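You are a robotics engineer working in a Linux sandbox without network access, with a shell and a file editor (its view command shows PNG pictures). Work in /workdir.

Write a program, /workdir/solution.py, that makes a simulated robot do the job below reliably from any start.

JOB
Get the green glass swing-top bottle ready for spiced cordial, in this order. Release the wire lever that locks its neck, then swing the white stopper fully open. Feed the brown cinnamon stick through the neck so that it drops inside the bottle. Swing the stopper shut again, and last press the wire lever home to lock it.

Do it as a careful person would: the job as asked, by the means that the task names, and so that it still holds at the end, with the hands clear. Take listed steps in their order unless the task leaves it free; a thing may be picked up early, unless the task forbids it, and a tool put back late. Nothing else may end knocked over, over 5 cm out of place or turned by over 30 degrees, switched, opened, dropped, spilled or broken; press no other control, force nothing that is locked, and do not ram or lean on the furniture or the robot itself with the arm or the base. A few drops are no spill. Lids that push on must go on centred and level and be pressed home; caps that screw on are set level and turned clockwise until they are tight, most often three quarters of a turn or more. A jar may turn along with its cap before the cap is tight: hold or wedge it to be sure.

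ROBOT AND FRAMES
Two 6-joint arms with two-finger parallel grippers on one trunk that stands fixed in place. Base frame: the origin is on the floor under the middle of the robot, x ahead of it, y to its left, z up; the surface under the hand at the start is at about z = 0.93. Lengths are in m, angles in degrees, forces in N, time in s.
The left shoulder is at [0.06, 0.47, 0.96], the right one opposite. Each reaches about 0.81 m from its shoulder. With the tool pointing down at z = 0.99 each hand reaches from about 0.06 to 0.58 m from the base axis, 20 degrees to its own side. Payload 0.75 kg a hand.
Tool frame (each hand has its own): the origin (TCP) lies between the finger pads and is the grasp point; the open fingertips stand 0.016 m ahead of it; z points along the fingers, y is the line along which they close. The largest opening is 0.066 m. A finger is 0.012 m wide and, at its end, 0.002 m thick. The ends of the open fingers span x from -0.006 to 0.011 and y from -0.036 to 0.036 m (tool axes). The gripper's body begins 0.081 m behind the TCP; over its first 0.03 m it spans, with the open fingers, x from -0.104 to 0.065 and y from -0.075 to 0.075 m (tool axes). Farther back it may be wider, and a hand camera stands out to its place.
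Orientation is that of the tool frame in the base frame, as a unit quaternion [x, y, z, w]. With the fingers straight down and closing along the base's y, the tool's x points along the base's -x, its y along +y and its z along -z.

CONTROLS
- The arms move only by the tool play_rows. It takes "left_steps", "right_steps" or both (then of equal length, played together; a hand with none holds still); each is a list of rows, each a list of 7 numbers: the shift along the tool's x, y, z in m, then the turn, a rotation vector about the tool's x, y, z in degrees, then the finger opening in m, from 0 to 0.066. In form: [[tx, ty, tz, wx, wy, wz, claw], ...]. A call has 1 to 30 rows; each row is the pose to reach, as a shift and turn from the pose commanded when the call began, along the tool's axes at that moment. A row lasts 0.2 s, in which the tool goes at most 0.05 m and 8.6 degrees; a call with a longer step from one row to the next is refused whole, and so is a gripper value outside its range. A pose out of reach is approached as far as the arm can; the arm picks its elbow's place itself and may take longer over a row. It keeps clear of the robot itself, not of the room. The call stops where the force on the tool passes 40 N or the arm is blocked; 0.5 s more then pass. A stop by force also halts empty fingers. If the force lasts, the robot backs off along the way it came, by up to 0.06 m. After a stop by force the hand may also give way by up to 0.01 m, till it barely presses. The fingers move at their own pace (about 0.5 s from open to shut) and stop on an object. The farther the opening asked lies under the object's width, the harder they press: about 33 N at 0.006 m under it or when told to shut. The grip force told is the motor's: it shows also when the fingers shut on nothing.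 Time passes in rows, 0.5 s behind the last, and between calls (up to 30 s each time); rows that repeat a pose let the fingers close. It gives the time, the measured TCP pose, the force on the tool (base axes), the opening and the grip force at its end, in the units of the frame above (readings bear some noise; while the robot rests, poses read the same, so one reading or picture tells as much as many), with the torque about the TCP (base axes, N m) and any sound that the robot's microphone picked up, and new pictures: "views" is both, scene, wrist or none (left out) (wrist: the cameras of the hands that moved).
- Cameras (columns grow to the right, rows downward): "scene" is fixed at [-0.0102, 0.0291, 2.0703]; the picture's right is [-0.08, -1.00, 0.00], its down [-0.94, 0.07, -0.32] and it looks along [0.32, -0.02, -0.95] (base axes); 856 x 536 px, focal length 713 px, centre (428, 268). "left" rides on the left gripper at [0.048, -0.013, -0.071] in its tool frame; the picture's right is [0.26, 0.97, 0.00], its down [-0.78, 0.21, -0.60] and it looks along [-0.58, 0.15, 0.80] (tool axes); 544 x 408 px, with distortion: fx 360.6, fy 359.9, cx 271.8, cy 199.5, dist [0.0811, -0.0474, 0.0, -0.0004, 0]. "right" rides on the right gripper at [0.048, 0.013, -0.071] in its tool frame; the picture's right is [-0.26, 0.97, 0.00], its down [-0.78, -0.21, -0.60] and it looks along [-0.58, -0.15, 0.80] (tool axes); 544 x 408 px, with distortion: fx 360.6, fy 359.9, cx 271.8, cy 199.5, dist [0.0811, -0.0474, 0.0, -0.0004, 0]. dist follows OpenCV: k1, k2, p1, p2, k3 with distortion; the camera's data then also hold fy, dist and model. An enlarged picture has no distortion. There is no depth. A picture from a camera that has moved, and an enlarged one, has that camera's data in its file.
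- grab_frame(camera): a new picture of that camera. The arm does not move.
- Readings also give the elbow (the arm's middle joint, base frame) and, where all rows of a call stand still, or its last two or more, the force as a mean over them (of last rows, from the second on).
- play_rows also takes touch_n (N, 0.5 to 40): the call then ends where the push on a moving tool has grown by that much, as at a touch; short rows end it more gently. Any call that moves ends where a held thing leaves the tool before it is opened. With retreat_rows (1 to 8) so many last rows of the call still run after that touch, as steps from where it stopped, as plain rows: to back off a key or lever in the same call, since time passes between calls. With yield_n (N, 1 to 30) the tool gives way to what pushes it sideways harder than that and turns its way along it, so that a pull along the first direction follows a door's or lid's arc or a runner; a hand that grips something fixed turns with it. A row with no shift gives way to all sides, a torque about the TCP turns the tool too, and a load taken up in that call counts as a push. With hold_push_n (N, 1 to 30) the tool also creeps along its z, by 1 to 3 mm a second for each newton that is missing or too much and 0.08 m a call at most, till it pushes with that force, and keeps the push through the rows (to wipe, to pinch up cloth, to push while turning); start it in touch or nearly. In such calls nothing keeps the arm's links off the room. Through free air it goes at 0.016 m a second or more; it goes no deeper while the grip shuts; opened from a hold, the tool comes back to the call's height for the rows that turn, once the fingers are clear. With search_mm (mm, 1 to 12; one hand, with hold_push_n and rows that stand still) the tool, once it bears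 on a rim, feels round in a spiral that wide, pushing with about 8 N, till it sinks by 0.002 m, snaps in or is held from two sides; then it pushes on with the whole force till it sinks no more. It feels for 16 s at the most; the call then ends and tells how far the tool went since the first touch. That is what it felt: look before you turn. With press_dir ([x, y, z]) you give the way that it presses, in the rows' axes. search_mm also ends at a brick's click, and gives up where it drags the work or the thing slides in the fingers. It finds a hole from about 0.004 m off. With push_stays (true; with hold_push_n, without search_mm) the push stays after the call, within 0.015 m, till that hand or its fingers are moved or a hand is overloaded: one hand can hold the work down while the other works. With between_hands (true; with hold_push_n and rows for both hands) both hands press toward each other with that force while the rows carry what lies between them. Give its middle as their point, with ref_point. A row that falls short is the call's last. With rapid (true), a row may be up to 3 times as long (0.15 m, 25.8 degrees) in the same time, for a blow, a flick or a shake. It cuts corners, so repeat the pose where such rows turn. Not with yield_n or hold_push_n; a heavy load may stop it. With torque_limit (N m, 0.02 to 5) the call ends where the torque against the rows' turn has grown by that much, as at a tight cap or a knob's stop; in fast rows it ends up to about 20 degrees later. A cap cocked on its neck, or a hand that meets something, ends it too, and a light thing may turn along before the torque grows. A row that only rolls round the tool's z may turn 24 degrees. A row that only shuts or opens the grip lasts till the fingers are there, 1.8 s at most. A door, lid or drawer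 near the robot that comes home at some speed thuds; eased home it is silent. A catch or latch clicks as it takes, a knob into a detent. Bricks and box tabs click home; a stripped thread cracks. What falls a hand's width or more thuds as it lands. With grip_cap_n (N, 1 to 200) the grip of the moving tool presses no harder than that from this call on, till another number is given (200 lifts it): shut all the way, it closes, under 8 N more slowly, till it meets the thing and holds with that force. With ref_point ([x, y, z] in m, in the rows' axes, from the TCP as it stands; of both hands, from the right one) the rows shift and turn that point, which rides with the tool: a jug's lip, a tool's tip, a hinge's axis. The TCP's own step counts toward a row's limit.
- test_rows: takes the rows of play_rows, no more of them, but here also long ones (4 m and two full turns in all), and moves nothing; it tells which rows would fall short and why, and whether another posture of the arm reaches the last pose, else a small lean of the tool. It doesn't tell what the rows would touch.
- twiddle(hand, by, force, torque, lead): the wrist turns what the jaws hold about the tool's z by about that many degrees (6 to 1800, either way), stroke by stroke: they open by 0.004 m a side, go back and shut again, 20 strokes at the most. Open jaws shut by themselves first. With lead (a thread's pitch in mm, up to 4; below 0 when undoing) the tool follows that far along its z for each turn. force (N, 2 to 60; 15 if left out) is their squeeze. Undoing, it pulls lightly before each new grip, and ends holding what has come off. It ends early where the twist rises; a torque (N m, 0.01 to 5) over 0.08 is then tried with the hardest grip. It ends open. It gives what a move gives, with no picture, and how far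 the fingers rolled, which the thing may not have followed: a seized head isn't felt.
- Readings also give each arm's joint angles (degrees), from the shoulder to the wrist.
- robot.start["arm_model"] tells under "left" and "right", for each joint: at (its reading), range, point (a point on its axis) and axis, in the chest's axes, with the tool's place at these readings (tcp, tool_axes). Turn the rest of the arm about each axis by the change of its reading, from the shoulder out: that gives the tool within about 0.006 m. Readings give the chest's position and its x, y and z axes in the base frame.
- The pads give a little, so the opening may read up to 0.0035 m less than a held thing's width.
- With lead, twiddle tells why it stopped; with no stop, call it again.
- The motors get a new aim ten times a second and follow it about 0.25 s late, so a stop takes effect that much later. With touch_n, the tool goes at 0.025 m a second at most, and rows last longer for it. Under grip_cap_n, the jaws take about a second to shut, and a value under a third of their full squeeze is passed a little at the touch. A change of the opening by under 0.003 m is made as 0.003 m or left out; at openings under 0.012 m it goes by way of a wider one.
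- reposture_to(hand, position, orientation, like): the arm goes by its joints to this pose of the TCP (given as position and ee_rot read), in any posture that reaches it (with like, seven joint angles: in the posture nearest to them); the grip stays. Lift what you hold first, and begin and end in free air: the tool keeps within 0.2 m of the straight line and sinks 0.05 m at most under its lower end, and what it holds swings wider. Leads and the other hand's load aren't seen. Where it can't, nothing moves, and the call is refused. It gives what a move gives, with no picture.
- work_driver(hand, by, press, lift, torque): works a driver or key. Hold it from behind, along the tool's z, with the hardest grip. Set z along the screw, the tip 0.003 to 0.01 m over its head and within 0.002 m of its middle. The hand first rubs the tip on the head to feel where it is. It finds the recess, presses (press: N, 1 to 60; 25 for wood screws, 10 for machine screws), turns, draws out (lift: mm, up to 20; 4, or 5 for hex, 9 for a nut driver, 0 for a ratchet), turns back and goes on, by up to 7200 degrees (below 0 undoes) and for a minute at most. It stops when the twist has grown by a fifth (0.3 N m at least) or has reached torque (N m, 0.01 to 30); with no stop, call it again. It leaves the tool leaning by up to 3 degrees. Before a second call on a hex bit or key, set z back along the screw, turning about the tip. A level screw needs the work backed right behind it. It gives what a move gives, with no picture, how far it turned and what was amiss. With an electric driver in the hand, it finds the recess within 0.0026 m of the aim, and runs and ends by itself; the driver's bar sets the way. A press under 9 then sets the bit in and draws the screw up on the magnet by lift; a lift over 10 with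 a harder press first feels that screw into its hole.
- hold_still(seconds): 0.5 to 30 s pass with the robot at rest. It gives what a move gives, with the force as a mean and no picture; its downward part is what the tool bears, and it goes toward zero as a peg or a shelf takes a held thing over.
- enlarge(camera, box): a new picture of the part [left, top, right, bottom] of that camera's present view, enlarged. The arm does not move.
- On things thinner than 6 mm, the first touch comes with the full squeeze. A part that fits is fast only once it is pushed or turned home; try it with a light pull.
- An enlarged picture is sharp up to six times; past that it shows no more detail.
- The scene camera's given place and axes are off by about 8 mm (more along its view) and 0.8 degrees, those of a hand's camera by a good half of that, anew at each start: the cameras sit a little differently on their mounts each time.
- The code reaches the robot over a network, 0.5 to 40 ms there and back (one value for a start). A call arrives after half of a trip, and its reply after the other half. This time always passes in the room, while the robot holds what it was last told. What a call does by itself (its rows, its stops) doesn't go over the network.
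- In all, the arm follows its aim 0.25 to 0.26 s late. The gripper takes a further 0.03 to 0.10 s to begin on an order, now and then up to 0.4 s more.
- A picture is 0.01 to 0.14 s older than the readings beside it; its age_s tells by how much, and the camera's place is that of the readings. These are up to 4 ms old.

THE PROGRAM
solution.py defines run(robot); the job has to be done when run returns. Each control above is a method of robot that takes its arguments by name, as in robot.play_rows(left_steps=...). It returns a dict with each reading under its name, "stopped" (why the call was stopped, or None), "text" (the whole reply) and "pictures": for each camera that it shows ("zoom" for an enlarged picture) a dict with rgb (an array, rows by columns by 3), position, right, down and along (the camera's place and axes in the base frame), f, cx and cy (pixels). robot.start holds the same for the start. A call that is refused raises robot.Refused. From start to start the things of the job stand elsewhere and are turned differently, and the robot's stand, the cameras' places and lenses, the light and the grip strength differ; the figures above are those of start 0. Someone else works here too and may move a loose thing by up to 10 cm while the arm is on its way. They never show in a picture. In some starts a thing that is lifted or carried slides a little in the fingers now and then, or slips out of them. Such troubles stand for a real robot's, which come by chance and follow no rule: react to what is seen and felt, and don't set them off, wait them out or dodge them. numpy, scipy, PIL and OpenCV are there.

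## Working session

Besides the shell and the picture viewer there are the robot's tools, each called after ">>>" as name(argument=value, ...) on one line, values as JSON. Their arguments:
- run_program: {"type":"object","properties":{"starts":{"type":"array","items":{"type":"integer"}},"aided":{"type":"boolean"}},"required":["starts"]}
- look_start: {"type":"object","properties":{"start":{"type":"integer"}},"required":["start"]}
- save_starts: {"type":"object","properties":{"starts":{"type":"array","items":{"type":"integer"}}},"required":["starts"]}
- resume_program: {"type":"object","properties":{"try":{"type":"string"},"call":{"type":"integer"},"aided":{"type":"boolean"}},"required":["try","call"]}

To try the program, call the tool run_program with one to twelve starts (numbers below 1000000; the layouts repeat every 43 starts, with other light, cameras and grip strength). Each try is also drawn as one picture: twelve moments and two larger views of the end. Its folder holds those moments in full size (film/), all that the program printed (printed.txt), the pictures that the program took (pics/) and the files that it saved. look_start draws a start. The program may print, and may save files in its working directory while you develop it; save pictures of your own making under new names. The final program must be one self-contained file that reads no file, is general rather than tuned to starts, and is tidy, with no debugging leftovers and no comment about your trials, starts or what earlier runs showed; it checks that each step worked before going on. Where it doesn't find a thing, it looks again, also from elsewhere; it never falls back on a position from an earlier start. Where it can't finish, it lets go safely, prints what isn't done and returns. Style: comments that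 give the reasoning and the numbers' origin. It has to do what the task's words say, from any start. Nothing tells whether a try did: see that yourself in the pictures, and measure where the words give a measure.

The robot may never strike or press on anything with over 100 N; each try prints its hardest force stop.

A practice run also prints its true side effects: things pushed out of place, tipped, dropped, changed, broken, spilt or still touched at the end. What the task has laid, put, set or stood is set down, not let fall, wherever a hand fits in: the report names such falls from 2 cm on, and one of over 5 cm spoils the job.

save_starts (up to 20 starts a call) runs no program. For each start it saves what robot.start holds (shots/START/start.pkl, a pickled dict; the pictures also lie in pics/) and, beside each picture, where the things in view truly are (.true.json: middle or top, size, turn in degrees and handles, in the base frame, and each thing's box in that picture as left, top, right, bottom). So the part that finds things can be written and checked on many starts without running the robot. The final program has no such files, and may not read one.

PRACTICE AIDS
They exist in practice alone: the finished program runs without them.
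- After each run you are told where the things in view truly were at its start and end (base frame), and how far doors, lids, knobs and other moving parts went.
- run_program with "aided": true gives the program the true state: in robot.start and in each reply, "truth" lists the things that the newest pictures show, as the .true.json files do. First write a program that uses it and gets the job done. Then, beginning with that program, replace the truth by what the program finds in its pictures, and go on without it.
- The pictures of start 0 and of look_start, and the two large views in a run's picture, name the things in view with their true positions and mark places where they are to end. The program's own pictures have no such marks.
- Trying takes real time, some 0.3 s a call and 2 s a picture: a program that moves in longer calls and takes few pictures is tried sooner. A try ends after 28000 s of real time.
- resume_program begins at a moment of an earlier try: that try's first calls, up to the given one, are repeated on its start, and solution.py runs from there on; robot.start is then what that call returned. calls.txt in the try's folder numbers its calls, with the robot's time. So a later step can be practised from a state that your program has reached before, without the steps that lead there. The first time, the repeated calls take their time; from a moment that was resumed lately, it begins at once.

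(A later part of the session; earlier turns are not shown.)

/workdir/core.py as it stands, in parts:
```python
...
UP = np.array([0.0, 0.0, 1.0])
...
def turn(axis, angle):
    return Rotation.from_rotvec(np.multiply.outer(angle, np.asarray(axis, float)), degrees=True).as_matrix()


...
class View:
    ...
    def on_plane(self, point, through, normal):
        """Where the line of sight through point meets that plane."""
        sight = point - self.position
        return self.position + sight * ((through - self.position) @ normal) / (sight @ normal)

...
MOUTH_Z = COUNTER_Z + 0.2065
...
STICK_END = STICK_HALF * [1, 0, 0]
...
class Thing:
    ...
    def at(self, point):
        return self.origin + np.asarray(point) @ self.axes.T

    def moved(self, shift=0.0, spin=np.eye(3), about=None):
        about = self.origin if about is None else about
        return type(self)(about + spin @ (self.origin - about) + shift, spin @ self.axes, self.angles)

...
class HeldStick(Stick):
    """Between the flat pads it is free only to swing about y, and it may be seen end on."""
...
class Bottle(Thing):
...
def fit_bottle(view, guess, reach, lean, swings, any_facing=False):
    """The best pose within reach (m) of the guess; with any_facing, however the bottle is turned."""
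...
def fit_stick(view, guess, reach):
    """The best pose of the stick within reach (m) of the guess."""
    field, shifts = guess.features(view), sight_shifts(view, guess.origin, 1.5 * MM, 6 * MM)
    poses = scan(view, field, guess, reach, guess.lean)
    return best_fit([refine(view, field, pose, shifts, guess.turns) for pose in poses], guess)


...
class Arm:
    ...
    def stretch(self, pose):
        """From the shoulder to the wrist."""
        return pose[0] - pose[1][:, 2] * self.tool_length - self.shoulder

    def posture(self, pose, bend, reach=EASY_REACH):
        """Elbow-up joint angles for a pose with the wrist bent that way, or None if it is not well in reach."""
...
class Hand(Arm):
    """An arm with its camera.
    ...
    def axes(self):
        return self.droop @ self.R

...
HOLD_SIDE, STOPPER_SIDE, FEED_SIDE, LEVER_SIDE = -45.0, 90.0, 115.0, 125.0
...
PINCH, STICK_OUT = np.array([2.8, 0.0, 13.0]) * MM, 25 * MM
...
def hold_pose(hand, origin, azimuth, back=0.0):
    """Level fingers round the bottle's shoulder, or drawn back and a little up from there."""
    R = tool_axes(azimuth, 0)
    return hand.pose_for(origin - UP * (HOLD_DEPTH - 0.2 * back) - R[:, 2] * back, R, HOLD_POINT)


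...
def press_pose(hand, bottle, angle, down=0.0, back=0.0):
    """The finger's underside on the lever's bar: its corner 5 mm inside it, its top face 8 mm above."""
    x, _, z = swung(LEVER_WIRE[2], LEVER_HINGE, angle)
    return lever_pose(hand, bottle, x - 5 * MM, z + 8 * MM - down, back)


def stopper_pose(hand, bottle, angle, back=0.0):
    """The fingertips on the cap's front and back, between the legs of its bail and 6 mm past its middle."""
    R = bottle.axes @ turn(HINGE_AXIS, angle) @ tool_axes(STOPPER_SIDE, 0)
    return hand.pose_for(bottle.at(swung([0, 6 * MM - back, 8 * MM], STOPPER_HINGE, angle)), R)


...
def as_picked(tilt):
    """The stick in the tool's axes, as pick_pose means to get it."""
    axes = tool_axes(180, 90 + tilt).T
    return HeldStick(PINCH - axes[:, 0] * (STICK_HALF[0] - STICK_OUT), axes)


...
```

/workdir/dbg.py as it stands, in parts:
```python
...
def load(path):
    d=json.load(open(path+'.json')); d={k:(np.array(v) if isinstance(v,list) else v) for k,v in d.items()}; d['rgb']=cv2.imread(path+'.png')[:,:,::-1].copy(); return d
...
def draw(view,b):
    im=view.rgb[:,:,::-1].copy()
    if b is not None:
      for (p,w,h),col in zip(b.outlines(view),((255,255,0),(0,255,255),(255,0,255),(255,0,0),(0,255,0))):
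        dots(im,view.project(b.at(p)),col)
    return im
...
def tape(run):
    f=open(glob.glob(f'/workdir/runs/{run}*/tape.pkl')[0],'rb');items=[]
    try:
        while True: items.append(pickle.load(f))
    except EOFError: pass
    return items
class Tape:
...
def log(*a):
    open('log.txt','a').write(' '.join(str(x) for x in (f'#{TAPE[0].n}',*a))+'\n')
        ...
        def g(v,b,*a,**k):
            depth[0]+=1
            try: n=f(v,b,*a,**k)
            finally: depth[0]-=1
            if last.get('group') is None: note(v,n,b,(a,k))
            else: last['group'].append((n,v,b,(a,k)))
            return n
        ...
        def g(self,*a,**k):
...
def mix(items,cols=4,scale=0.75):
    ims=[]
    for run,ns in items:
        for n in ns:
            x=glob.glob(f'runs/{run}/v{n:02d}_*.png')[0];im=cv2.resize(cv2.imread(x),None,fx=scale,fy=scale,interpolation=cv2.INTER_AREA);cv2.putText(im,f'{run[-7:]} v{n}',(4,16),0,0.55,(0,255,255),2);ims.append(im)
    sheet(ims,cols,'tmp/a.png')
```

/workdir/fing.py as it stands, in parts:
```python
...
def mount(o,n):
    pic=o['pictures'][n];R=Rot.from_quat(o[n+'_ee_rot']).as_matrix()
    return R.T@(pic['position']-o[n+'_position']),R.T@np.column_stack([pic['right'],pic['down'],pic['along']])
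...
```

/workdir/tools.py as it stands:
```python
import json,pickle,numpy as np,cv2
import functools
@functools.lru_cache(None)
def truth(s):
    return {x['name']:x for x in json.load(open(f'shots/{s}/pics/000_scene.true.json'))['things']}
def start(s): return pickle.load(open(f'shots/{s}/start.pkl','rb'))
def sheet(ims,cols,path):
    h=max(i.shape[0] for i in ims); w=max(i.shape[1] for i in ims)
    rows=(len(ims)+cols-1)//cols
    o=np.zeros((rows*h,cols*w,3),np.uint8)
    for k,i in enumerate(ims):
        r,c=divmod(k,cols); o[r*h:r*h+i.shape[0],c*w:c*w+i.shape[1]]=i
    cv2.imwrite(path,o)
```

View /workdir/tmp/a.png

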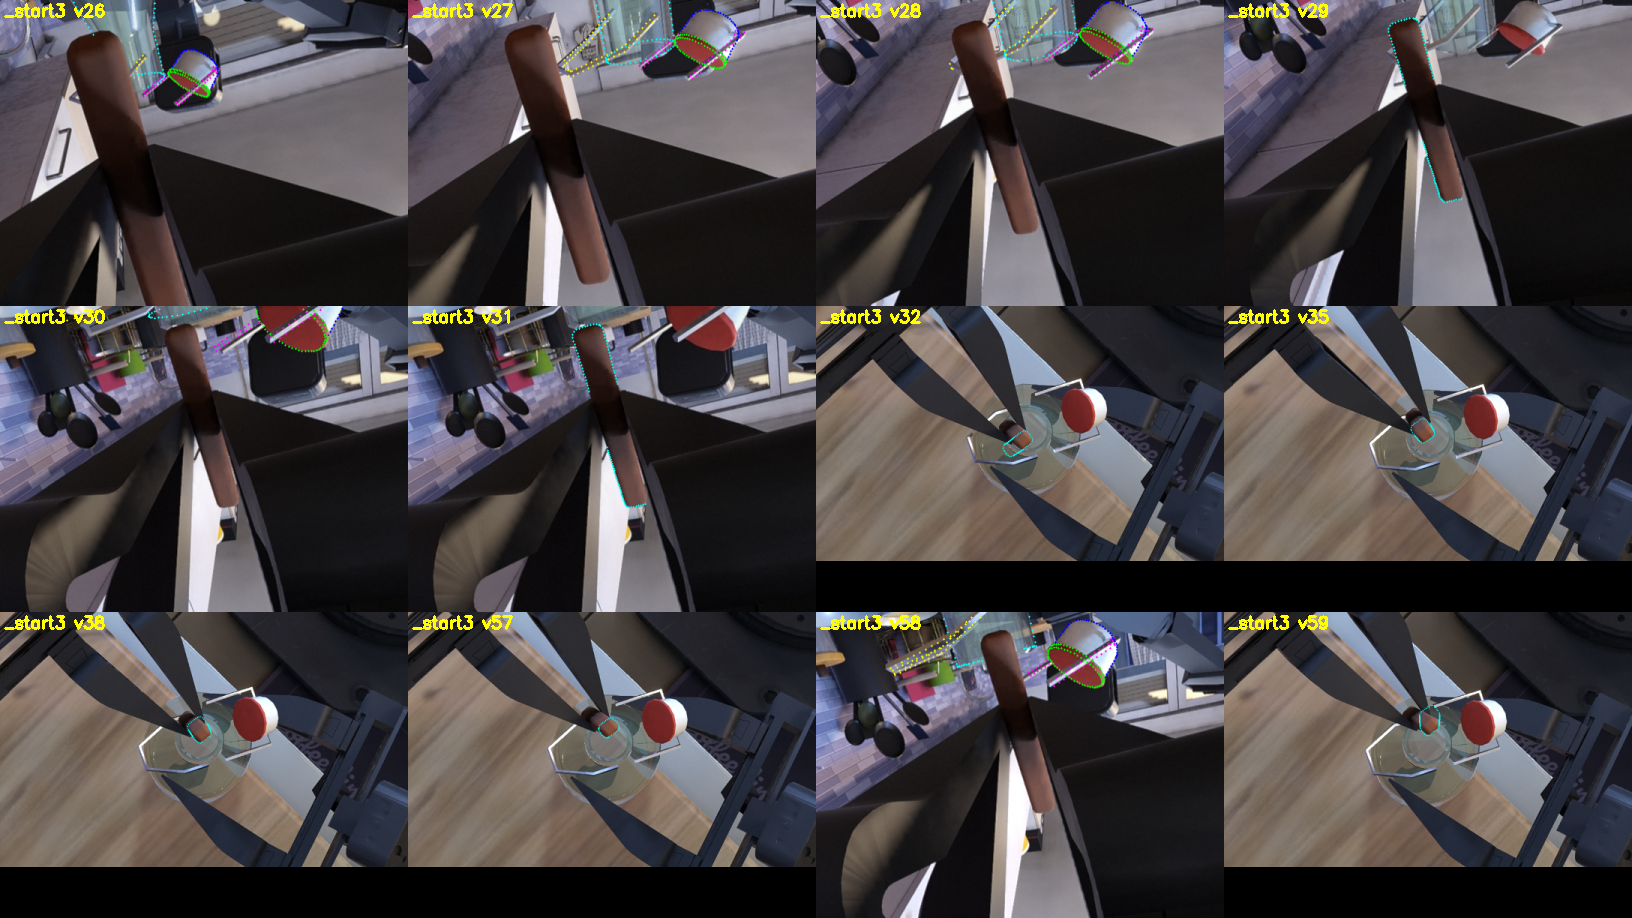

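```bash
cd /workdir; cut -c1-170 runs/021_start23/log.txt | sed -n '/feed_stick/,$p' | grep -v "^#[0-9]* [a-z_]*$" | head -24; echo; cut -c1-170 runs/021_start17/log.txt | grep -v "^#[0-9]* [a-z_]*$" | head -90
```

```text
#87 v22 d [  1  -2 -12] [465 -52 922] tilt [-5.  -0.8] psi 56 =0.73 |  [459 -55 934] y56 t0
#93 v23 d [ -5 -11  -5] [459 -59 929] tilt [ 3.4 -0.1] psi 55 =0.69 |  [459 -55 934] y56 t0
#95 v24 d [0 0 1] [459 -58 930] tilt [ 3.4 -0.6] psi 55 =0.74 |  [459 -55 934] y56 t0
#107 v25 d [-2  1  1] [ 377   99 1132] tilt [-0.4  0.8] psi -32 L60 S130 =0.53 |  L60 S130 [ 382   99 1032] y-30 t0
#109 v26 d [ 1  0 -2] [ 378   99 1132] tilt [0.3 0.2] psi -31 L61 S130 =0.51 |  L60 S130 [ 382   99 1032] y-30 t0
#112 v27 d [ 1 -2  0] [ 379   97 1133] tilt [-1.4  0.8] psi -31 L61 S129 =0.53 |  L60 S130 [ 382   99 1032] y-30 t0
#113 v28 d [ 2 10  0] [ 390   65 1161] tilt [ -6.7 -56.8] psi 112 =0.75 |  [ 389   53 1166] y-97 t94
#113    held [-7.4  0.   9.7] [ 0.95 -0.    0.31] out 24.3 end [  8.4 -41.3  -6.4] mid [  9. -42.  29.] [  7. -46.  30.] b=0.69
#114 enter_mouth  0.0
#116 v29 d [-1  6 -3] [ 377  104 1131] tilt [3.3 0.7] psi -33 L60 S130 =0.18 |  L60 S130 [ 382   99 1032] y-30 t0
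#116 TROUBLE enter_mouth the bottle was not seen where it should be
#116 TROUBLE feed_stick the bottle was not seen where it should be
#135 v30 d [  1   0 -11] [469 -50 923] tilt [-5.7 -0.8] psi 59 =0.73 |  [464 -54 934] y58 t0
#139 v31 d [-7 -8 -5] [462 -55 929] tilt [0.7 1.7] psi 58 =0.68 |  [464 -54 934] y58 t0
#143 v32 d [ 2 -1  2] [464 -56 931] tilt [-0.1  0.2] psi 58 =0.73 |  [464 -54 934] y58 t0
#158 v33 d [-2  0  3] [ 377   98 1137] tilt [ 1.4 -0.7] psi -31 L60 S130 =0.54 |  L59 S130 [ 381   99 1032] y-30 t0
#160 v34 d [ 2  2 -2] [ 379  100 1133] tilt [-0.1  0.1] psi -31 L60 S130 =0.51 |  L59 S130 [ 381   99 1032] y-30 t0
#162 v35 d [ 1 -4  0] [ 379   96 1133] tilt [-0.2  0.6] psi -31 L60 S129 =0.51 |  L59 S130 [ 381   99 1032] y-30 t0
#163 v36 d [ 2 15 -3] [ 390   70 1158] tilt [ -5.8 -57. ] psi 105 =0.74 |  [ 389   54 1164] y-97 t92
#163    held [-5.5 -0.  10.3] [ 0.95 -0.    0.31] out 26.3 end [  8.  -40.5  -8.1] mid [  8. -41.  27.] [  8. -45.  28.] b=0.64
#164 enter_mouth  0.0
#169 v37 d [ 2  0 -1] [ 381   96 1133] tilt [-1. -0.] psi -28 L60 S129 =0.24 |  L59 S130 [ 381   99 1032] y-30 t0
#169 TROUBLE enter_mouth the bottle was not seen where it should be
#169 TROUBLE feed_stick the bottle was not seen where it should be

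#2 v1 d [ 2 -1 -9] [ 496 -245  925] tilt [0.6 0. ] psi 52 =0.66 |  [ 476 -239  934] y-129 t0
#4 v2 d [ 3 -2  5] [ 635  118 1142] tilt [-1.1 -0.1] psi 19 L-1 S-0 =0.52 |  L-0 S-0 [ 625  127 1032] y18 t0
#10 v3 d [-11 -12 -15] [ 624  107 1122] tilt [ 1.7 -4.6] psi 18 L1 S0 =0.58 |  L-0 S-0 [ 625  127 1032] y18 t0
#10 bring left  [0.42  0.04  1.136]
#10 stroke left -17.754 [0.42  0.04  1.136] -42.748
#10 take_hold left -17.754
#12 v4 d [ 0 -1  0] [ 624  108 1134] tilt [ 0.2 -0.1] psi 17 L0 S1 =0.55 |  L-0 S-0 [ 625  127 1032] y18 t0
#14 v5 d [-1  2 -1] [ 623  110 1133] tilt [-1.5  0.5] psi 16 L-0 S-1 =0.54 |  L-0 S-0 [ 625  127 1032] y18 t0
#16 v6 d [ 0 -7  6] [ 623  102 1137] tilt [0.9 0.7] psi 14 L0 S-1 =0.50 |  L-0 S-0 [ 625  127 1032] y18 t0
#18 v7 d [ 0  2 -1] [ 623  103 1137] tilt [-1.   0.5] psi 14 L-0 S-1 =0.50 |  L-0 S-0 [ 625  127 1032] y18 t0
#23 v8 d [ 0  3 -1] [ 624  106 1134] tilt [ 0.  -0.1] psi 14 L0 S0 =0.42 |  L-0 S-0 [ 625  127 1032] y18 t0
#39 v9 d [-1 -9 -3] [ 417   30 1128] tilt [-1.5 -1.3] psi -31 L-0 S-1 =0.43 |  L-0 S-0 [ 418   39 1032] y-30 t0
#39 stroke left -44.956 [0.42  0.04  1.136] 6.215
#39 take_hold left -44.956
#41 v10 d [-9 -6  4] [ 410   25 1132] tilt [0.3 1.1] psi -34 L1 S-1 =0.53 |  L-0 S-0 [ 418   39 1032] y-30 t0
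#44 v11 d [ 2 -1  1] [ 412   23 1132] tilt [ 0.7 -0.3] psi -33 L0 S-1 =0.44 |  L-0 S-0 [ 418   39 1032] y-30 t0
#46 v12 d [ 1  2 -2] [ 412   25 1131] tilt [-0.2 -0. ] psi -33 L0 S-1 =0.41 |  L-0 S-0 [ 418   39 1032] y-30 t0
#51 v13 d [0 0 0] [ 413   25 1131] tilt [ 0.  -0.2] psi -33 L0 S-1 =0.41 |  L-0 S-0 [ 418   39 1032] y-30 t0
#61 v14 d [  7  -6 -14] [ 426   34 1133] tilt [-0.   0.4] psi -20 L1 S-1 =0.37 |  L-0 S-0 [ 431   50 1032] y-15 t0
#61 take_hold left -64.709
#63 v15 d [10  9 -4] [ 435   43 1129] tilt [-0.4 -1.4] psi -15 L-0 S-0 =0.47 |  L-0 S-0 [ 431   50 1032] y-15 t0
#66 v16 d [-1  1 -1] [ 435   45 1129] tilt [-0.4 -0.1] psi -15 L-1 S-1 =0.38 |  L-0 S-0 [ 431   50 1032] y-15 t0
#68 v17 d [-1  0 -1] [ 434   45 1128] tilt [-0.4  0.6] psi -16 L-1 S-1 =0.38 |  L-0 S-0 [ 431   50 1032] y-15 t0
#70 TROUBLE release_lever the right arm cannot reach that far
#70 TROUBLE release_lever the right arm cannot reach that far
#77 v18 d [11 -2  9] [ 445   42 1137] tilt [-1.2 -0.3] psi -15 L1 S-1 =0.58 |  L-0 S-0 [ 431   50 1032] y-15 t0
#78 v19 d [ 0 -1  4] [ 445   41 1141] tilt [-1.2 -0.6] psi -16 L0 S-0 =0.58 |  L-0 S-0 [ 431   50 1032] y-15 t0
#84 v20 d [-21  -4 -14] [ 424   36 1123] tilt [-1.4 -3.4] psi -17 L1 S-1 =0.62 |  L-0 S-0 [ 431   50 1032] y-15 t0
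#84 bring left  [0.42  0.04  1.136]
#84 stroke left -37.06 [0.42  0.04  1.136] -8.381
#84 take_hold left -37.06
#86 v21 d [ 0 -2  1] [ 424   35 1129] tilt [ 0.3 -0.2] psi -18 L-0 S-1 =0.56 |  L-0 S-0 [ 431   50 1032] y-15 t0
#88 v22 d [1 0 0] [ 425   36 1130] tilt [-0.  -0.3] psi -18 L0 S-1 =0.54 |  L-0 S-0 [ 431   50 1032] y-15 t0
#90 v23 d [-2 -5  5] [ 423   31 1135] tilt [0. 1.] psi -20 L-0 S-1 =0.49 |  L-0 S-0 [ 431   50 1032] y-15 t0
#92 v24 d [1 1 0] [ 425   31 1134] tilt [-0.2 -0.1] psi -20 L-0 S-2 =0.46 |  L-0 S-0 [ 431   50 1032] y-15 t0
#96 v25 d [ 2  2 -1] [ 427   33 1133] tilt [ 1.1 -0.4] psi -19 L-0 S-1 =0.40 |  L-0 S-0 [ 431   50 1032] y-15 t0
#101 v26 d [1 0 1] [ 426   33 1134] tilt [-0.1  0.1] psi -19 L-0 S-1 =0.39 |  L-0 S-0 [ 431   50 1032] y-15 t0
#115 v27 d [ 6 -9 -5] [ 424   31 1130] tilt [-0.1 -0.8] psi -25 L-0 S-1 =0.40 |  L-0 S-0 [ 429   45 1033] y-22 t0
#115 take_hold left -69.845
#117 v28 d [10  7 -1] [ 434   39 1129] tilt [-1.  -0.5] psi -22 L-0 S-1 =0.47 |  L-0 S-0 [ 429   45 1032] y-22 t0
#120 v29 d [ 0 -1  1] [ 435   39 1130] tilt [-0.1 -0.4] psi -23 L-0 S0 =0.42 |  L-0 S-0 [ 429   45 1032] y-22 t0
#125 v30 d [-2  1 -3] [ 433   40 1127] tilt [-0.9  0.8] psi -22 L-0 S-1 =0.43 |  L-0 S-0 [ 429   45 1032] y-22 t0
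#130 v31 d [ 0 -1  0] [ 434   39 1127] tilt [ 0.2 -0. ] psi -22 L-0 S-1 =0.42 |  L-0 S-0 [ 429   45 1032] y-22 t0
#139 v32 d [-7  4 13] [ 426   43 1140] tilt [-1.4  0.6] psi -22 L1 S-1 =0.59 |  L-0 S-0 [ 430   46 1033] y-21 t1
#141 v33 d [-1  3  0] [ 426   46 1143] tilt [ 3.4 -5.1] psi -22 L2 S0 =0.60 |  L-0 S-0 [ 430   46 1033] y-21 t1
#144 v34 d [ 2 -2  3] [ 427   45 1135] tilt [-3.1  5. ] psi -22 L1 S0 =0.59 |  L-0 S-0 [ 430   46 1033] y-21 t1
#151 v35 d [0 5 1] [ 428   48 1142] tilt [ 1.3 -0.8] psi -22 L63 S0 =0.60 |  L60 S-0 [ 431   47 1034] y-20 t3
#151 swing_stopper 130.0
#156 v36 d [ 1 -1  1] [ 429   47 1141] tilt [-1.3  3. ] psi -17 L61 S-1 =0.54 |  L60 S-0 [ 431   47 1034] y-20 t2
#159 v37 d [ 0  3 -2] [ 429   49 1142] tilt [0.5 0.2] psi -17 L60 S-1 =0.52 |  L60 S-0 [ 431   47 1034] y-20 t2
#169 v38 d [-1 -4  1] [ 427   45 1144] tilt [-6.   1.4] psi -21 L60 S123 =0.58 |  L60 S130 [ 431   47 1033] y-19 t1
#169 TROUBLE swing_stopper the stopper did not go all the way
#169 TROUBLE open_stopper the stopper did not go all the way
#173 swing_stopper 130.0
#180 v39 d [1 1 3] [ 428   47 1142] tilt [-0.6  1. ] psi -20 L62 S131 =0.56 |  L60 S130 [ 430   47 1033] y-19 t1
#183 v40 d [ 0 -2  1] [ 428   45 1144] tilt [-5.5  1.6] psi -19 L57 S125 =0.60 |  L60 S130 [ 430   47 1033] y-19 t1
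#185 v41 d [ 1  0 -2] [ 427   46 1139] tilt [ 0.4 -0.1] psi -21 L57 S125 =0.57 |  L60 S130 [ 430   47 1033] y-19 t1
#193 v42 d [ 1 -1 -2] [ 429   45 1137] tilt [ 5.8 -1. ] psi -21 L57 S131 =0.61 |  L60 S130 [ 430   47 1033] y-19 t1
#199 v43 d [ 2 -1 -9] [ 496 -245  925] tilt [0.3 0. ] psi 52 =0.67 |  [ 476 -239  934] y-129 t0
#203 v44 d [-20  10   1] [ 475 -235  935] tilt [ 2.6 -1.7] psi -127 =0.63 |  [ 476 -239  934] y-129 t0
#205 v45 d [ 1  0 -1] [ 476 -235  934] tilt [ 0.6 -1.4] psi -127 =0.67 |  [ 476 -239  934] y-129 t0
#219 v46 d [ 7  3 -3] [ 435   48 1139] tilt [-2.3  0.6] psi -21 L57 S130 =0.50 |  L59 S130 [ 430   47 1033] y-19 t1
#221 v47 d [-2 -1 -1] [ 435   46 1141] tilt [ 0.1 -0.6] psi -21 L58 S130 =0.50 |  L59 S130 [ 430   47 1033] y-19 t1
#223 v48 d [-1  1  0] [ 434   47 1140] tilt [-0.6  0.3] psi -20 L57 S129 =0.48 |  L59 S130 [ 430   47 1033] y-19 t1
#224 v49 d [ 0  7 -1] [ 453    7 1153] tilt [  4.4 -56.3] psi 90 =0.83 |  [ 450    3 1149] y-84 t90
#224    held [-4.9 -0.  13. ] [ 1. -0. -0.] out 27.3 end [ 18.1 -45.2 -24.1] mid [ 18. -45.  11.] [ 20. -44.  12.] b=0.48
#225 enter_mouth  0.0
#229 v50 d [0 6 1] [ 434   51 1188] tilt [  5.3 -56.3] psi 88 =0.83 |  [ 432   47 1184] y-84 t89
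#229    held [-4.9  0.  13. ] [ 1. -0. -0.] out 27.3 end [ 0.2 -0.4 11.2] mid [ 0. -1. 46.] [ 2.  0. 47.] b=0.45
#230 v51 d [ 0 -1  0] [ 434   45 1187] tilt [  5.1 -57. ] psi -44 =0.53 |  [ 432   47 1184] y-84 t89
#230    held [-4.9  0.  11.8] [ 1.   -0.02 -0.03] out 27.4 end [ 1.2 -2.6 11.3] mid [ 0. -2. 46.] [ 2.  0. 47.] b=0.45
#232 v52 d [-4  6  2] [ 430   53 1143] tilt [-0.6 -2.1] psi -20 L57 S130 =0.10 |  L59 S130 [ 430   47 1033] y-18 t1
#232 TROUBLE enter_mouth the bottle was not seen where it should be
#232 TROUBLE feed_stick the bottle was not seen where it should be
#250 v53 d [-1 -4 -9] [ 491 -242  925] tilt [0.6 0.5] psi 53 =0.67 |  [ 471 -235  934] y-128 t0
#255 v54 d [-24  11   0] [ 466 -231  934] tilt [ 1.2 -1. ] psi -127 =0.64 |  [ 471 -235  934] y-128 t0
#258 v55 d [ 3 -1 -1] [ 469 -231  933] tilt [ 1.5 -0.6] psi -127 =0.69 |  [ 471 -235  934] y-128 t0
#270 v56 d [ 4 -3  0] [ 438   44 1141] tilt [1.6 0.7] psi -21 L57 S130 =0.50 |  L59 S130 [ 430   47 1033] y-18 t1
#273 v57 d [-2  3  0] [ 435   46 1142] tilt [-1.5 -1.7] psi -21 L57 S129 =0.51 |  L59 S130 [ 430   47 1033] y-18 t1
#275 v58 d [-1  1  0] [ 434   47 1140] tilt [0.6 1.6] psi -19 L58 S129 =0.47 |  L59 S130 [ 430   47 1033] y-18 t1
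#276 v59 d [0 3 0] [ 452    6 1153] tilt [  4.  -56.9] psi 80 =0.83 |  [ 449    3 1149] y-84 t89
#276    held [-6.4  0.  13. ] [ 1. -0. -0.] out 25.8 end [ 18.2 -43.8 -24. ] mid [ 18. -45.  11.] [ 19. -44.  12.] b=0.46
#277 enter_mouth  0.0
#279 v60 d [0 6 1] [ 434   52 1190] tilt [  5.5 -56.7] psi 88 =0.83 |  [ 432   48 1185] y-83 t88
#279    held [-6.3 -0.  13. ] [ 1. -0.  0.] out 25.9 end [-0.1  1.  12.5] mid [-0.  1. 47.] [ 2.  1. 48.] b=0.45
#280 v61 d [ 0 -1  0] [ 434   47 1189] tilt [  4.8 -57. ] psi -69 =0.52 |  [ 432   48 1184] y-83 t88
#280    held [-6.3 -0.  12.1] [ 1.   -0.01 -0.06] out 26.0 end [ 0.8 -1.8 12.5] mid [ 0. -0. 47.] [ 2.  1. 47.] b=0.45
#282 v62 d [-1  0 -1] [ 433   47 1140] tilt [0.6 1.5] psi -20 L57 S130 =0.12 |  L59 S130 [ 430   47 1033] y-18 t1
#282 TROUBLE enter_mouth the bottle was not seen where it should be
#282 TROUBLE feed_stick the bottle was not seen where it should be
```

```bash
cd /workdir; python -c "
from dbg import *
mix([('021_start17',[32,33,34,38,39,40])],3,1.0)
"
```

```text
(no output)
```

View /workdir/tmp/a.png

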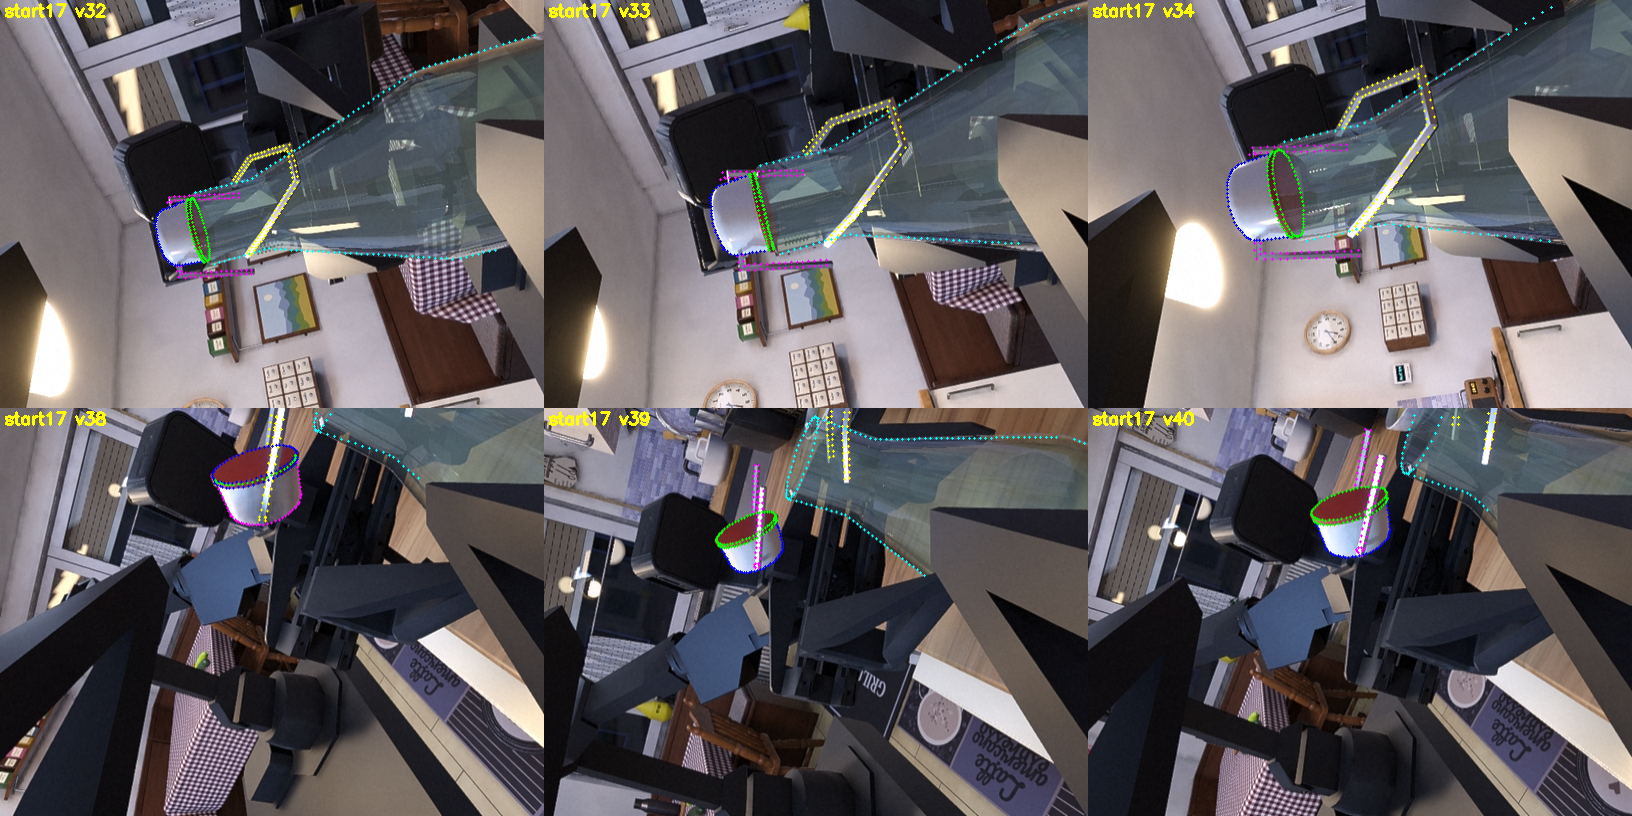

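```bash
cd /workdir; cat > t8.py <<'EOF'
from dbg import *
for run,ns in (('021_start17',[3,20,28,33,34,36,38,40,41,42,46]),('021_start3',[26,27,28,30,58])):
    for n in ns:
        v,g,(a,k),t,f=pickle.load(open(f'runs/{run}/look{n:02d}.pkl','rb'))
        o=[]
        for lean in (4,2,1.3):
            b=fit_bottle(v,g,a[0],lean,*a[2:],**k);o.append(f"{np.degrees(b.axes[:2,2]).round(1)} S{b.stopper:.0f} {((b.origin-g.origin)*1000).round().astype(int)} {b.score:.2f}")
        print(run[-3:],n,a[0],' | '.join(o))
class Rb: start=start(0)
L,R=Hand(Rb,'left'),Hand(Rb,'right')
for place in ((0.42,0.04),(0.40,0.02),(0.38,0.04),(0.38,0.1),(0.44,0.08),(0.40,0.06)):
    print(place)
    for facing in range(-45,-9,5):
        b=Bottle(np.r_[place,MOUTH_Z],turn(UP,facing));o=[]
        for f in (lambda k:press_pose(R,b,74,back=k),lambda k:stopper_pose(R,b,0,k),lambda k:stopper_pose(R,b,135,k)):
            for back,sh in ((0,0),(0.11,0.035)):
                p,A=f(back);P=(p+A[:,0]*sh,A);q=R.posture(P,-1,0.7 if np.linalg.norm(R.stretch(P))<0.6 else 0.6);o.append(f"{np.linalg.norm(R.stretch(P)):.3f}/{'--' if q is None else int(q[5])}")
        q=L.posture(hold_pose(L,b.origin,facing+HOLD_SIDE),-1)
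        print('  ',facing,' '.join(o),None if q is None else q[4:].round())
EOF
python t8.py
```

```text
t17 3 0.05 [ 1.7 -4.6] S0 [-11 -12 -15] 0.58 | [ 1.7 -4.6] S0 [-11 -12 -15] 0.58 | [ 1.7 -4.6] S0 [-11 -11 -15] 0.58
t17 20 0.05 [-1.4 -3.4] S-1 [-21  -4 -14] 0.62 | [-1.4 -3.4] S-1 [-21  -4 -14] 0.62 | [-1.4 -3.4] S-1 [-21  -4 -14] 0.62
t17 28 0.03 [-1.  -0.5] S-1 [10  7 -1] 0.47 | [-1.  -0.6] S-1 [10  7 -1] 0.47 | [-0.9 -0.6] S-1 [10  7 -1] 0.47
t17 33 0.025 [ 3.4 -5.1] S0 [-1  3  0] 0.60 | [ 0.5 -1.2] S0 [ 0  2 -1] 0.59 | [ 0.4 -1.1] S0 [ 0  2 -1] 0.59
t17 34 0.015 [-3.1  5. ] S0 [ 2 -2  3] 0.59 | [-3.   4.8] S0 [ 2 -2  3] 0.59 | [-2.7  3.6] S1 [ 2 -1  3] 0.57
t17 36 0.025 [-1.3  3. ] S-1 [ 1 -1  1] 0.54 | [-1.3  2.9] S-1 [ 1 -1  2] 0.54 | [-1.3  2.7] S-1 [ 1 -1  2] 0.54
t17 38 0.015 [-6.   1.4] S123 [-1 -4  1] 0.58 | [ 0.6 -1. ] S130 [-1 -4 -1] 0.59 | [ 0.5 -0.9] S129 [-1 -4 -1] 0.59
t17 40 0.025 [-5.5  1.6] S125 [ 0 -2  1] 0.60 | [-0.7  0.1] S130 [ 0  1 -2] 0.59 | [-0.7  0.1] S130 [ 0  1 -2] 0.59
t17 41 0.015 [ 0.4 -0.1] S125 [ 1  0 -2] 0.57 | [ 0.3 -0. ] S125 [ 1  0 -2] 0.57 | [ 0.1 -0. ] S125 [ 1  0 -2] 0.57
t17 42 0.015 [ 5.8 -1. ] S131 [ 1 -1 -2] 0.61 | [-0.9  0.9] S124 [1 0 0] 0.61 | [-0.8  0.8] S124 [1 0 0] 0.61
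t17 46 0.05 [-2.3  0.6] S130 [ 7  3 -3] 0.50 | [-2.1  0.5] S130 [ 8  2 -3] 0.50 | [-2.1  0.5] S130 [ 8  2 -3] 0.50
rt3 26 0.05 [ 0.7 -1.6] S130 [36 -4 -7] 0.54 | [ 0.8 -1.2] S130 [36 -5 -7] 0.54 | [ 0.7 -1.1] S130 [36 -6 -7] 0.54
rt3 27 0.02 [-1.2 -1.4] S130 [-8  3  0] 0.49 | [-0.8 -0.9] S130 [-8  5  1] 0.49 | [-0.7 -0.8] S130 [-8  5  1] 0.49
rt3 28 0.012 [0.3 0.7] S129 [-4  1  0] 0.47 | [0.4 0.6] S129 [-4  0  0] 0.46 | [0.3 0.5] S129 [-4  0  0] 0.46
rt3 30 0.008 [ 3.9 -0.3] S131 [-9 -4  9] 0.38 | [0.6 0.9] S130 [7 3 2] 0.13 | [ 0.4 -0.1] S129 [7 1 2] 0.13
rt3 58 0.008 [1.3 1.6] S129 [ 2 -2 -2] 0.52 | [1.3 1.6] S129 [ 2 -2 -2] 0.52 | [1.2 1.6] S129 [ 2 -3 -2] 0.51
(0.42, 0.04)
   -45 0.492/-41 0.449/-56 0.459/-22 0.349/-35 0.465/-- 0.377/-- [-73. -62.  57.]
   -40 0.506/-48 0.474/-62 0.456/-18 0.342/-31 0.457/-22 0.369/-23 [-68. -57.  53.]
   -35 0.521/-54 0.500/-68 0.455/-17 0.340/-30 0.452/-19 0.365/-20 [-62. -53.  49.]
   -30 0.537/-60 0.527/-73 0.456/-19 0.343/-31 0.448/-19 0.365/-21 [-55. -48.  44.]
   -25 0.554/-65 0.555/-78 0.459/-22 0.349/-35 0.447/-22 0.370/-26 [-47. -44.  38.]
   -20 0.573/-71 0.583/-83 0.465/-27 0.360/-40 0.448/-26 0.378/-33 [-37. -40.  30.]
   -15 0.591/-77 0.611/-- 0.472/-33 0.375/-46 0.452/-31 0.390/-41 [-26. -37.  21.]
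   -10 0.610/-- 0.638/-- 0.481/-39 0.392/-53 0.457/-37 0.405/-48 [-13. -35.  11.]
(0.4, 0.02)
   -45 0.467/-42 0.427/-58 0.434/-24 0.325/-36 0.441/-- 0.355/-- [-70. -59.  55.]
   -40 0.480/-48 0.451/-64 0.431/-21 0.318/-32 0.433/-24 0.347/-24 [-65. -55.  51.]
   -35 0.496/-55 0.477/-69 0.429/-19 0.316/-30 0.427/-22 0.342/-20 [-58. -50.  46.]
   -30 0.512/-60 0.504/-75 0.430/-20 0.318/-32 0.423/-21 0.342/-21 [-51. -46.  41.]
   -25 0.529/-66 0.531/-80 0.434/-24 0.324/-36 0.422/-23 0.346/-26 [-42. -42.  34.]
   -20 0.547/-72 0.559/-85 0.439/-29 0.335/-41 0.423/-27 0.354/-34 [-31. -38.  25.]
   -15 0.565/-77 0.587/-89 0.446/-34 0.349/-48 0.426/-32 0.366/-42 [-19. -36.  16.]
   -10 0.584/-82 0.614/-- 0.455/-40 0.367/-54 0.431/-38 0.381/-49 [ -6. -35.   5.]
(0.38, 0.04)
   -45 0.465/-38 0.418/-54 0.442/-26 0.335/-39 0.451/-- 0.366/-34 [-69. -61.  53.]
   -40 0.478/-45 0.442/-60 0.437/-22 0.326/-34 0.442/-- 0.355/-- [-64. -56.  49.]
   -35 0.492/-51 0.467/-66 0.435/-19 0.321/-31 0.435/-22 0.349/-22 [-57. -51.  44.]
   -30 0.508/-57 0.494/-72 0.435/-19 0.321/-30 0.430/-21 0.346/-20 [-50. -47.  39.]
   -25 0.525/-63 0.521/-77 0.437/-21 0.325/-33 0.427/-21 0.348/-23 [-40. -43.  32.]
   -20 0.542/-69 0.548/-82 0.441/-26 0.334/-38 0.427/-24 0.354/-30 [-30. -40.  24.]
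   -15 0.560/-74 0.576/-87 0.447/-31 0.346/-44 0.429/-29 0.364/-37 [-18. -38.  14.]
   -10 0.579/-79 0.604/-- 0.455/-36 0.362/-50 0.433/-34 0.377/-45 [ -4. -36.   4.]
(0.38, 0.1)
   -45 0.503/-32 0.445/-46 0.492/-26 0.388/-39 0.503/-30 0.415/-36 [-74. -68.  52.]
   -40 0.515/-39 0.468/-53 0.487/-21 0.377/-34 0.494/-24 0.403/-- [-69. -63.  49.]
   -35 0.528/-45 0.492/-59 0.483/-16 0.370/-30 0.486/-20 0.395/-23 [-63. -58.  46.]
   -30 0.543/-51 0.518/-65 0.482/-14 0.367/-28 0.480/-17 0.390/-19 [-56. -54.  41.]
   -25 0.560/-57 0.545/-70 0.482/-16 0.368/-29 0.476/-16 0.390/-20 [-48. -49.  36.]
   -20 0.577/-63 0.572/-76 0.485/-19 0.374/-33 0.474/-19 0.393/-24 [-39. -45.  30.]
   -15 0.595/-69 0.600/-- 0.490/-24 0.384/-38 0.475/-23 0.401/-31 [-28. -42.  22.]
   -10 0.613/-- 0.629/-- 0.497/-30 0.398/-43 0.478/-28 0.412/-38 [-16. -40.  12.]
(0.44, 0.08)
   -45 0.529/-38 0.481/-52 0.500/-19 0.389/-33 0.507/-23 0.415/-- [-77. -67.  58.]
   -40 0.542/-45 0.505/-58 0.497/-15 0.383/-29 0.499/-- 0.407/-22 [-72. -63.  55.]
   -35 0.557/-51 0.531/-64 0.495/-13 0.380/-28 0.493/-15 0.403/-19 [-67. -58.  51.]
   -30 0.574/-57 0.558/-70 0.496/-14 0.382/-29 0.490/-15 0.403/-20 [-61. -53.  47.]
   -25 0.591/-63 0.586/-75 0.499/-18 0.388/-32 0.488/-18 0.406/-24 [-54. -49.  42.]
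   -20 0.609/-- 0.614/-- 0.504/-24 0.398/-37 0.489/-22 0.414/-30 [-45. -45.  36.]
   -15 0.627/-- 0.642/-- 0.512/-30 0.412/-43 0.492/-28 0.425/-38 [-36. -41.  28.]
   -10 0.646/-- 0.671/-- 0.520/-36 0.428/-49 0.497/-33 0.440/-45 [-24. -38.  20.]
(0.4, 0.06)
   -45 0.490/-38 0.442/-52 0.466/-24 0.358/-37 0.475/-28 0.387/-32 [-72. -64.  54.]
   -40 0.503/-44 0.466/-59 0.462/-20 0.350/-32 0.466/-- 0.377/-- [-67. -59.  51.]
   -35 0.518/-50 0.491/-65 0.460/-17 0.346/-30 0.459/-20 0.371/-21 [-61. -54.  47.]
   -30 0.533/-56 0.517/-70 0.460/-17 0.346/-30 0.455/-19 0.369/-20 [-54. -50.  42.]
   -25 0.550/-62 0.545/-75 0.462/-20 0.350/-33 0.452/-20 0.371/-23 [-46. -46.  36.]
   -20 0.568/-68 0.573/-81 0.467/-24 0.359/-37 0.452/-23 0.378/-29 [-36. -42.  29.]
   -15 0.586/-74 0.601/-- 0.473/-30 0.372/-43 0.455/-28 0.388/-37 [-25. -39.  20.]
   -10 0.605/-- 0.629/-- 0.481/-36 0.388/-49 0.459/-33 0.401/-44 [-13. -37.  10.]
```

```bash
cd /workdir; cat > t9.py <<'EOF'
from dbg import *
ims=[]
for run,n,sw in (('021_start3',29,0),('021_start23',28,0.31),('021_start23',36,0.31),('021_start17',49,0),('021_start17',50,0),('021_start17',59,0)):
    v,g,(a,k),t,f=pickle.load(open(f'runs/{run}/look{n:02d}.pkl','rb'))
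    # tool pose from the guess: recover through the tape
    L=[l for l in open(f'runs/{run}/log.txt') if f' v{n} ' in l][0];call=int(L.split()[0][1:])
    items=tape(run);class_=type('Rb',(),{'start':items[0]});H=Hand(class_,'right')
    A=v.axes@H.mount[1].T;p=v.position-A@H.mount[0]
    print(run,n,'mount',(H.mount[0]*1000).round(1),'fit',((f.origin-p)@A*1000).round(1),(A.T@f.axes[:,0]).round(2),round(f.score,2))
    h=as_picked(np.degrees(np.arcsin(sw)));g0=HeldStick(p+A@h.origin,A@h.axes)
    for s in (-24,-16,-8,-4,0,4,8,16,24):
        g=g0.moved(spin=turn(A[:,1],s),about=p+A@PINCH);b=fit_stick(v,g,0.02)
        o=[(v.on_plane(b.at(STICK_END*k),g.origin,g.axes[:,2])-g.at(STICK_END*k))@g.axes[:,0]*1000 for k in (1,-1)]
        print('    ',s,(A.T@g.axes[:,0]).round(2),np.round(o,1),((b.origin-p)@A*1000).round(1),(A.T@b.axes[:,0]).round(2),round(b.score,2))
    ims.append(draw(v,g0))
sheet(ims,3,'tmp/a.png')
EOF
python t9.py
```

```text
021_start3 29 mount [ 44.6  11.9 -71.4] fit [-6.3 -0.8 18.1] [ 0.97 -0.03  0.24] 0.83
     -24 [ 0.91 -0.    0.41] [ 2.6 10.2] [-6.3 -0.8 18.1] [ 0.97 -0.03  0.24] 0.83
     -16 [ 0.96 -0.    0.28] [1.9 7.8] [-6.2 -0.7 17.3] [ 0.98 -0.02  0.21] 0.83
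     -8 [ 0.99 -0.    0.14] [1.8 4.3] [-6.1 -0.4 15.9] [ 0.99 -0.02  0.16] 0.82
     -4 [ 1.   -0.    0.07] [1.9 1.9] [-6.  -0.4 15.6] [ 0.99 -0.02  0.15] 0.81
     0 [ 1. -0.  0.] [ 2.2 -1.1] [-5.9 -0.4 15.3] [ 0.99 -0.01  0.14] 0.81
     4 [ 1.   -0.   -0.07] [2.5 7.4] [-7.1 -1.8 24.2] [1.   0.01 0.01] 0.76
     8 [ 0.99 -0.   -0.14] [3.  7.3] [-7.  -2.  25.3] [ 1.    0.01 -0.04] 0.76
     16 [ 0.96 -0.   -0.28] [4.5 3.1] [-6.9 -2.  26.3] [ 1.    0.01 -0.09] 0.74
     24 [ 0.91 -0.   -0.41] [ 6.1 27.6] [-3.7 -2.1 37.9] [ 0.88  0.01 -0.47] 0.62
021_start23 28 mount [ 44.5   5.2 -69.6] fit [-9.1 -0.6 19.3] [0.94 0.01 0.35] 0.75
     -24 [ 0.74 -0.    0.67] [2.6 9.9] [-7.6 -0.6 20.7] [ 0.83 -0.    0.56] 0.73
     -16 [ 0.83 -0.    0.56] [0.6 4.4] [-6.7 -0.1 13. ] [ 0.85 -0.    0.52] 0.75
     -8 [ 0.9  -0.    0.44] [-0.2  7.8] [-9.  -0.6 20.2] [0.91 0.   0.42] 0.76
     -4 [ 0.93 -0.    0.38] [-0.5  6.6] [-9.  -0.6 19.7] [0.92 0.01 0.39] 0.75
     0 [ 0.95 -0.    0.31] [-0.7  5.4] [-9.1 -0.6 19.3] [0.94 0.01 0.35] 0.75
     4 [ 0.97 -0.    0.24] [-0.8  3.6] [-9.1 -0.6 18.6] [0.95 0.01 0.33] 0.75
     8 [ 0.98 -0.    0.17] [-0.8  1.4] [-9.  -0.5 17.8] [0.96 0.01 0.3 ] 0.74
     16 [ 1.   -0.    0.04] [ -8.8 -14.1] [-17.6  -0.6  14.3] [0.98 0.01 0.19] 0.72
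     24 [ 0.99 -0.   -0.1 ] [-22.8 -25.9] [-28.3  -1.   13.2] [ 0.99  0.01 -0.1 ] 0.72
021_start23 36 mount [ 44.5   5.2 -69.6] fit [-8.1 -0.9 25.5] [0.94 0.   0.34] 0.74
     -24 [ 0.74 -0.    0.67] [ 5.1 12.4] [-6.1 -0.6 22.9] [ 0.85 -0.01  0.53] 0.71
     -16 [ 0.83 -0.    0.56] [ 3.1 11.9] [-6.5 -0.7 23.1] [ 0.87 -0.01  0.5 ] 0.72
     -8 [ 0.9  -0.    0.44] [ 2.  12.8] [-7.6 -0.9 26.5] [ 0.9  -0.    0.43] 0.73
     -4 [ 0.93 -0.    0.38] [ 1.6 12. ] [-8.  -0.9 25.8] [0.93 0.   0.36] 0.74
     0 [ 0.95 -0.    0.31] [ 1.3 11. ] [-8.1 -0.9 25.6] [0.94 0.   0.34] 0.74
     4 [ 0.97 -0.    0.24] [1.2 9.9] [-8.1 -0.8 25. ] [0.96 0.   0.3 ] 0.74
     8 [ 0.98 -0.    0.17] [1.2 8.5] [-8.1 -0.8 24.6] [0.96 0.   0.27] 0.74
     16 [ 1.   -0.    0.04] [1.6 7.8] [-8.5 -0.9 26.7] [0.98 0.01 0.18] 0.73
     24 [ 0.99 -0.   -0.1 ] [-14.2 -18.8] [-23.5  -0.8  17.5] [ 1.    0.01 -0.01] 0.7
021_start17 49 mount [ 42.2   7.5 -66.7] fit [-6.1 -0.6 18.1] [ 0.99 -0.02  0.16] 0.83
     -24 [ 0.91 -0.    0.41] [ 3.  11.9] [-6.1 -0.6 18.6] [ 0.98 -0.03  0.19] 0.82
     -16 [ 0.96 -0.    0.28] [2.2 9.7] [-6.1 -0.6 18.5] [ 0.98 -0.02  0.18] 0.83
     -8 [ 0.99 -0.    0.14] [2.  6.3] [-6.  -0.5 17.4] [ 0.99 -0.02  0.14] 0.83
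     -4 [ 1.   -0.    0.07] [1.8 4.1] [-5.9 -0.3 15.9] [ 1.   -0.02  0.09] 0.83
     0 [ 1. -0.  0.] [2.  1.3] [-5.9 -0.3 15.9] [ 1.   -0.02  0.08] 0.83
     4 [ 1.   -0.   -0.07] [ 2.4 -2.2] [-5.8 -0.3 15.3] [ 1.   -0.02  0.07] 0.82
     8 [ 0.99 -0.   -0.14] [2.8 6.9] [-6.2 -1.2 22.4] [ 1.    0.   -0.08] 0.75
     16 [ 0.96 -0.   -0.28] [4.2 6.1] [-6.  -1.5 25.1] [ 0.99  0.01 -0.16] 0.73
     24 [ 0.91 -0.   -0.41] [ 5.5 35.1] [-1.3 -1.4 38.7] [ 0.83  0.   -0.56] 0.63
021_start17 50 mount [ 42.2   7.5 -66.7] fit [-6.  -0.6 17.8] [ 0.99 -0.02  0.16] 0.83
     -24 [ 0.91 -0.    0.41] [ 3.  11.9] [-6.2 -0.7 19.2] [ 0.98 -0.02  0.21] 0.81
     -16 [ 0.96 -0.    0.28] [2.2 9.7] [-6.  -0.6 17.8] [ 0.99 -0.02  0.16] 0.83
     -8 [ 0.99 -0.    0.14] [2.  6.3] [-6.  -0.5 17.6] [ 0.99 -0.02  0.14] 0.83
     -4 [ 1.   -0.    0.07] [1.9 4. ] [-5.8 -0.3 15.9] [ 1.   -0.02  0.09] 0.82
     0 [ 1. -0.  0.] [2.1 1.2] [-5.8 -0.3 15.7] [ 1.   -0.02  0.09] 0.82
     4 [ 1.   -0.   -0.07] [ 2.5 -2.2] [-5.8 -0.3 15.6] [ 1.   -0.02  0.08] 0.82
     8 [ 0.99 -0.   -0.14] [2.9 5.1] [-6.2 -1.1 21.7] [ 1.    0.   -0.05] 0.74
     16 [ 0.96 -0.   -0.28] [4.2 7.3] [-5.8 -1.5 25.2] [ 0.98  0.02 -0.18] 0.71
     24 [ 0.91 -0.   -0.41] [ 5.3 35.5] [-0.8 -1.3 37.3] [ 0.81  0.01 -0.58] 0.64
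021_start17 59 mount [ 42.2   7.5 -66.7] fit [-7.2 -0.4 16. ] [ 1.   -0.01  0.07] 0.83
     -24 [ 0.91 -0.    0.41] [ 1.6 11.6] [-7.6 -0.8 19.3] [ 0.98 -0.02  0.18] 0.81
     -16 [ 0.96 -0.    0.28] [0.9 9.3] [-7.5 -0.7 18.4] [ 0.99 -0.01  0.15] 0.81
     -8 [ 0.99 -0.    0.14] [0.5 5.9] [-7.4 -0.5 17. ] [ 1.   -0.01  0.1 ] 0.83
     -4 [ 1.   -0.    0.07] [0.6 3.5] [-7.3 -0.5 16.6] [ 1.   -0.01  0.09] 0.83
     0 [ 1. -0.  0.] [0.8 0.6] [-7.2 -0.4 16. ] [ 1.   -0.01  0.07] 0.83
     4 [ 1.   -0.   -0.07] [ 1.2 -3. ] [-7.2 -0.4 15.9] [ 1.   -0.01  0.07] 0.83
     8 [ 0.99 -0.   -0.14] [1.6 4.2] [-7.5 -1.2 21.7] [ 1.    0.01 -0.06] 0.74
     16 [ 0.96 -0.   -0.28] [3.  2.1] [-7.3 -1.4 23.9] [ 0.99  0.02 -0.14] 0.72
     24 [ 0.91 -0.   -0.41] [ 4.1 35.9] [-1.8 -1.3 38.2] [ 0.8   0.01 -0.6 ] 0.62
```

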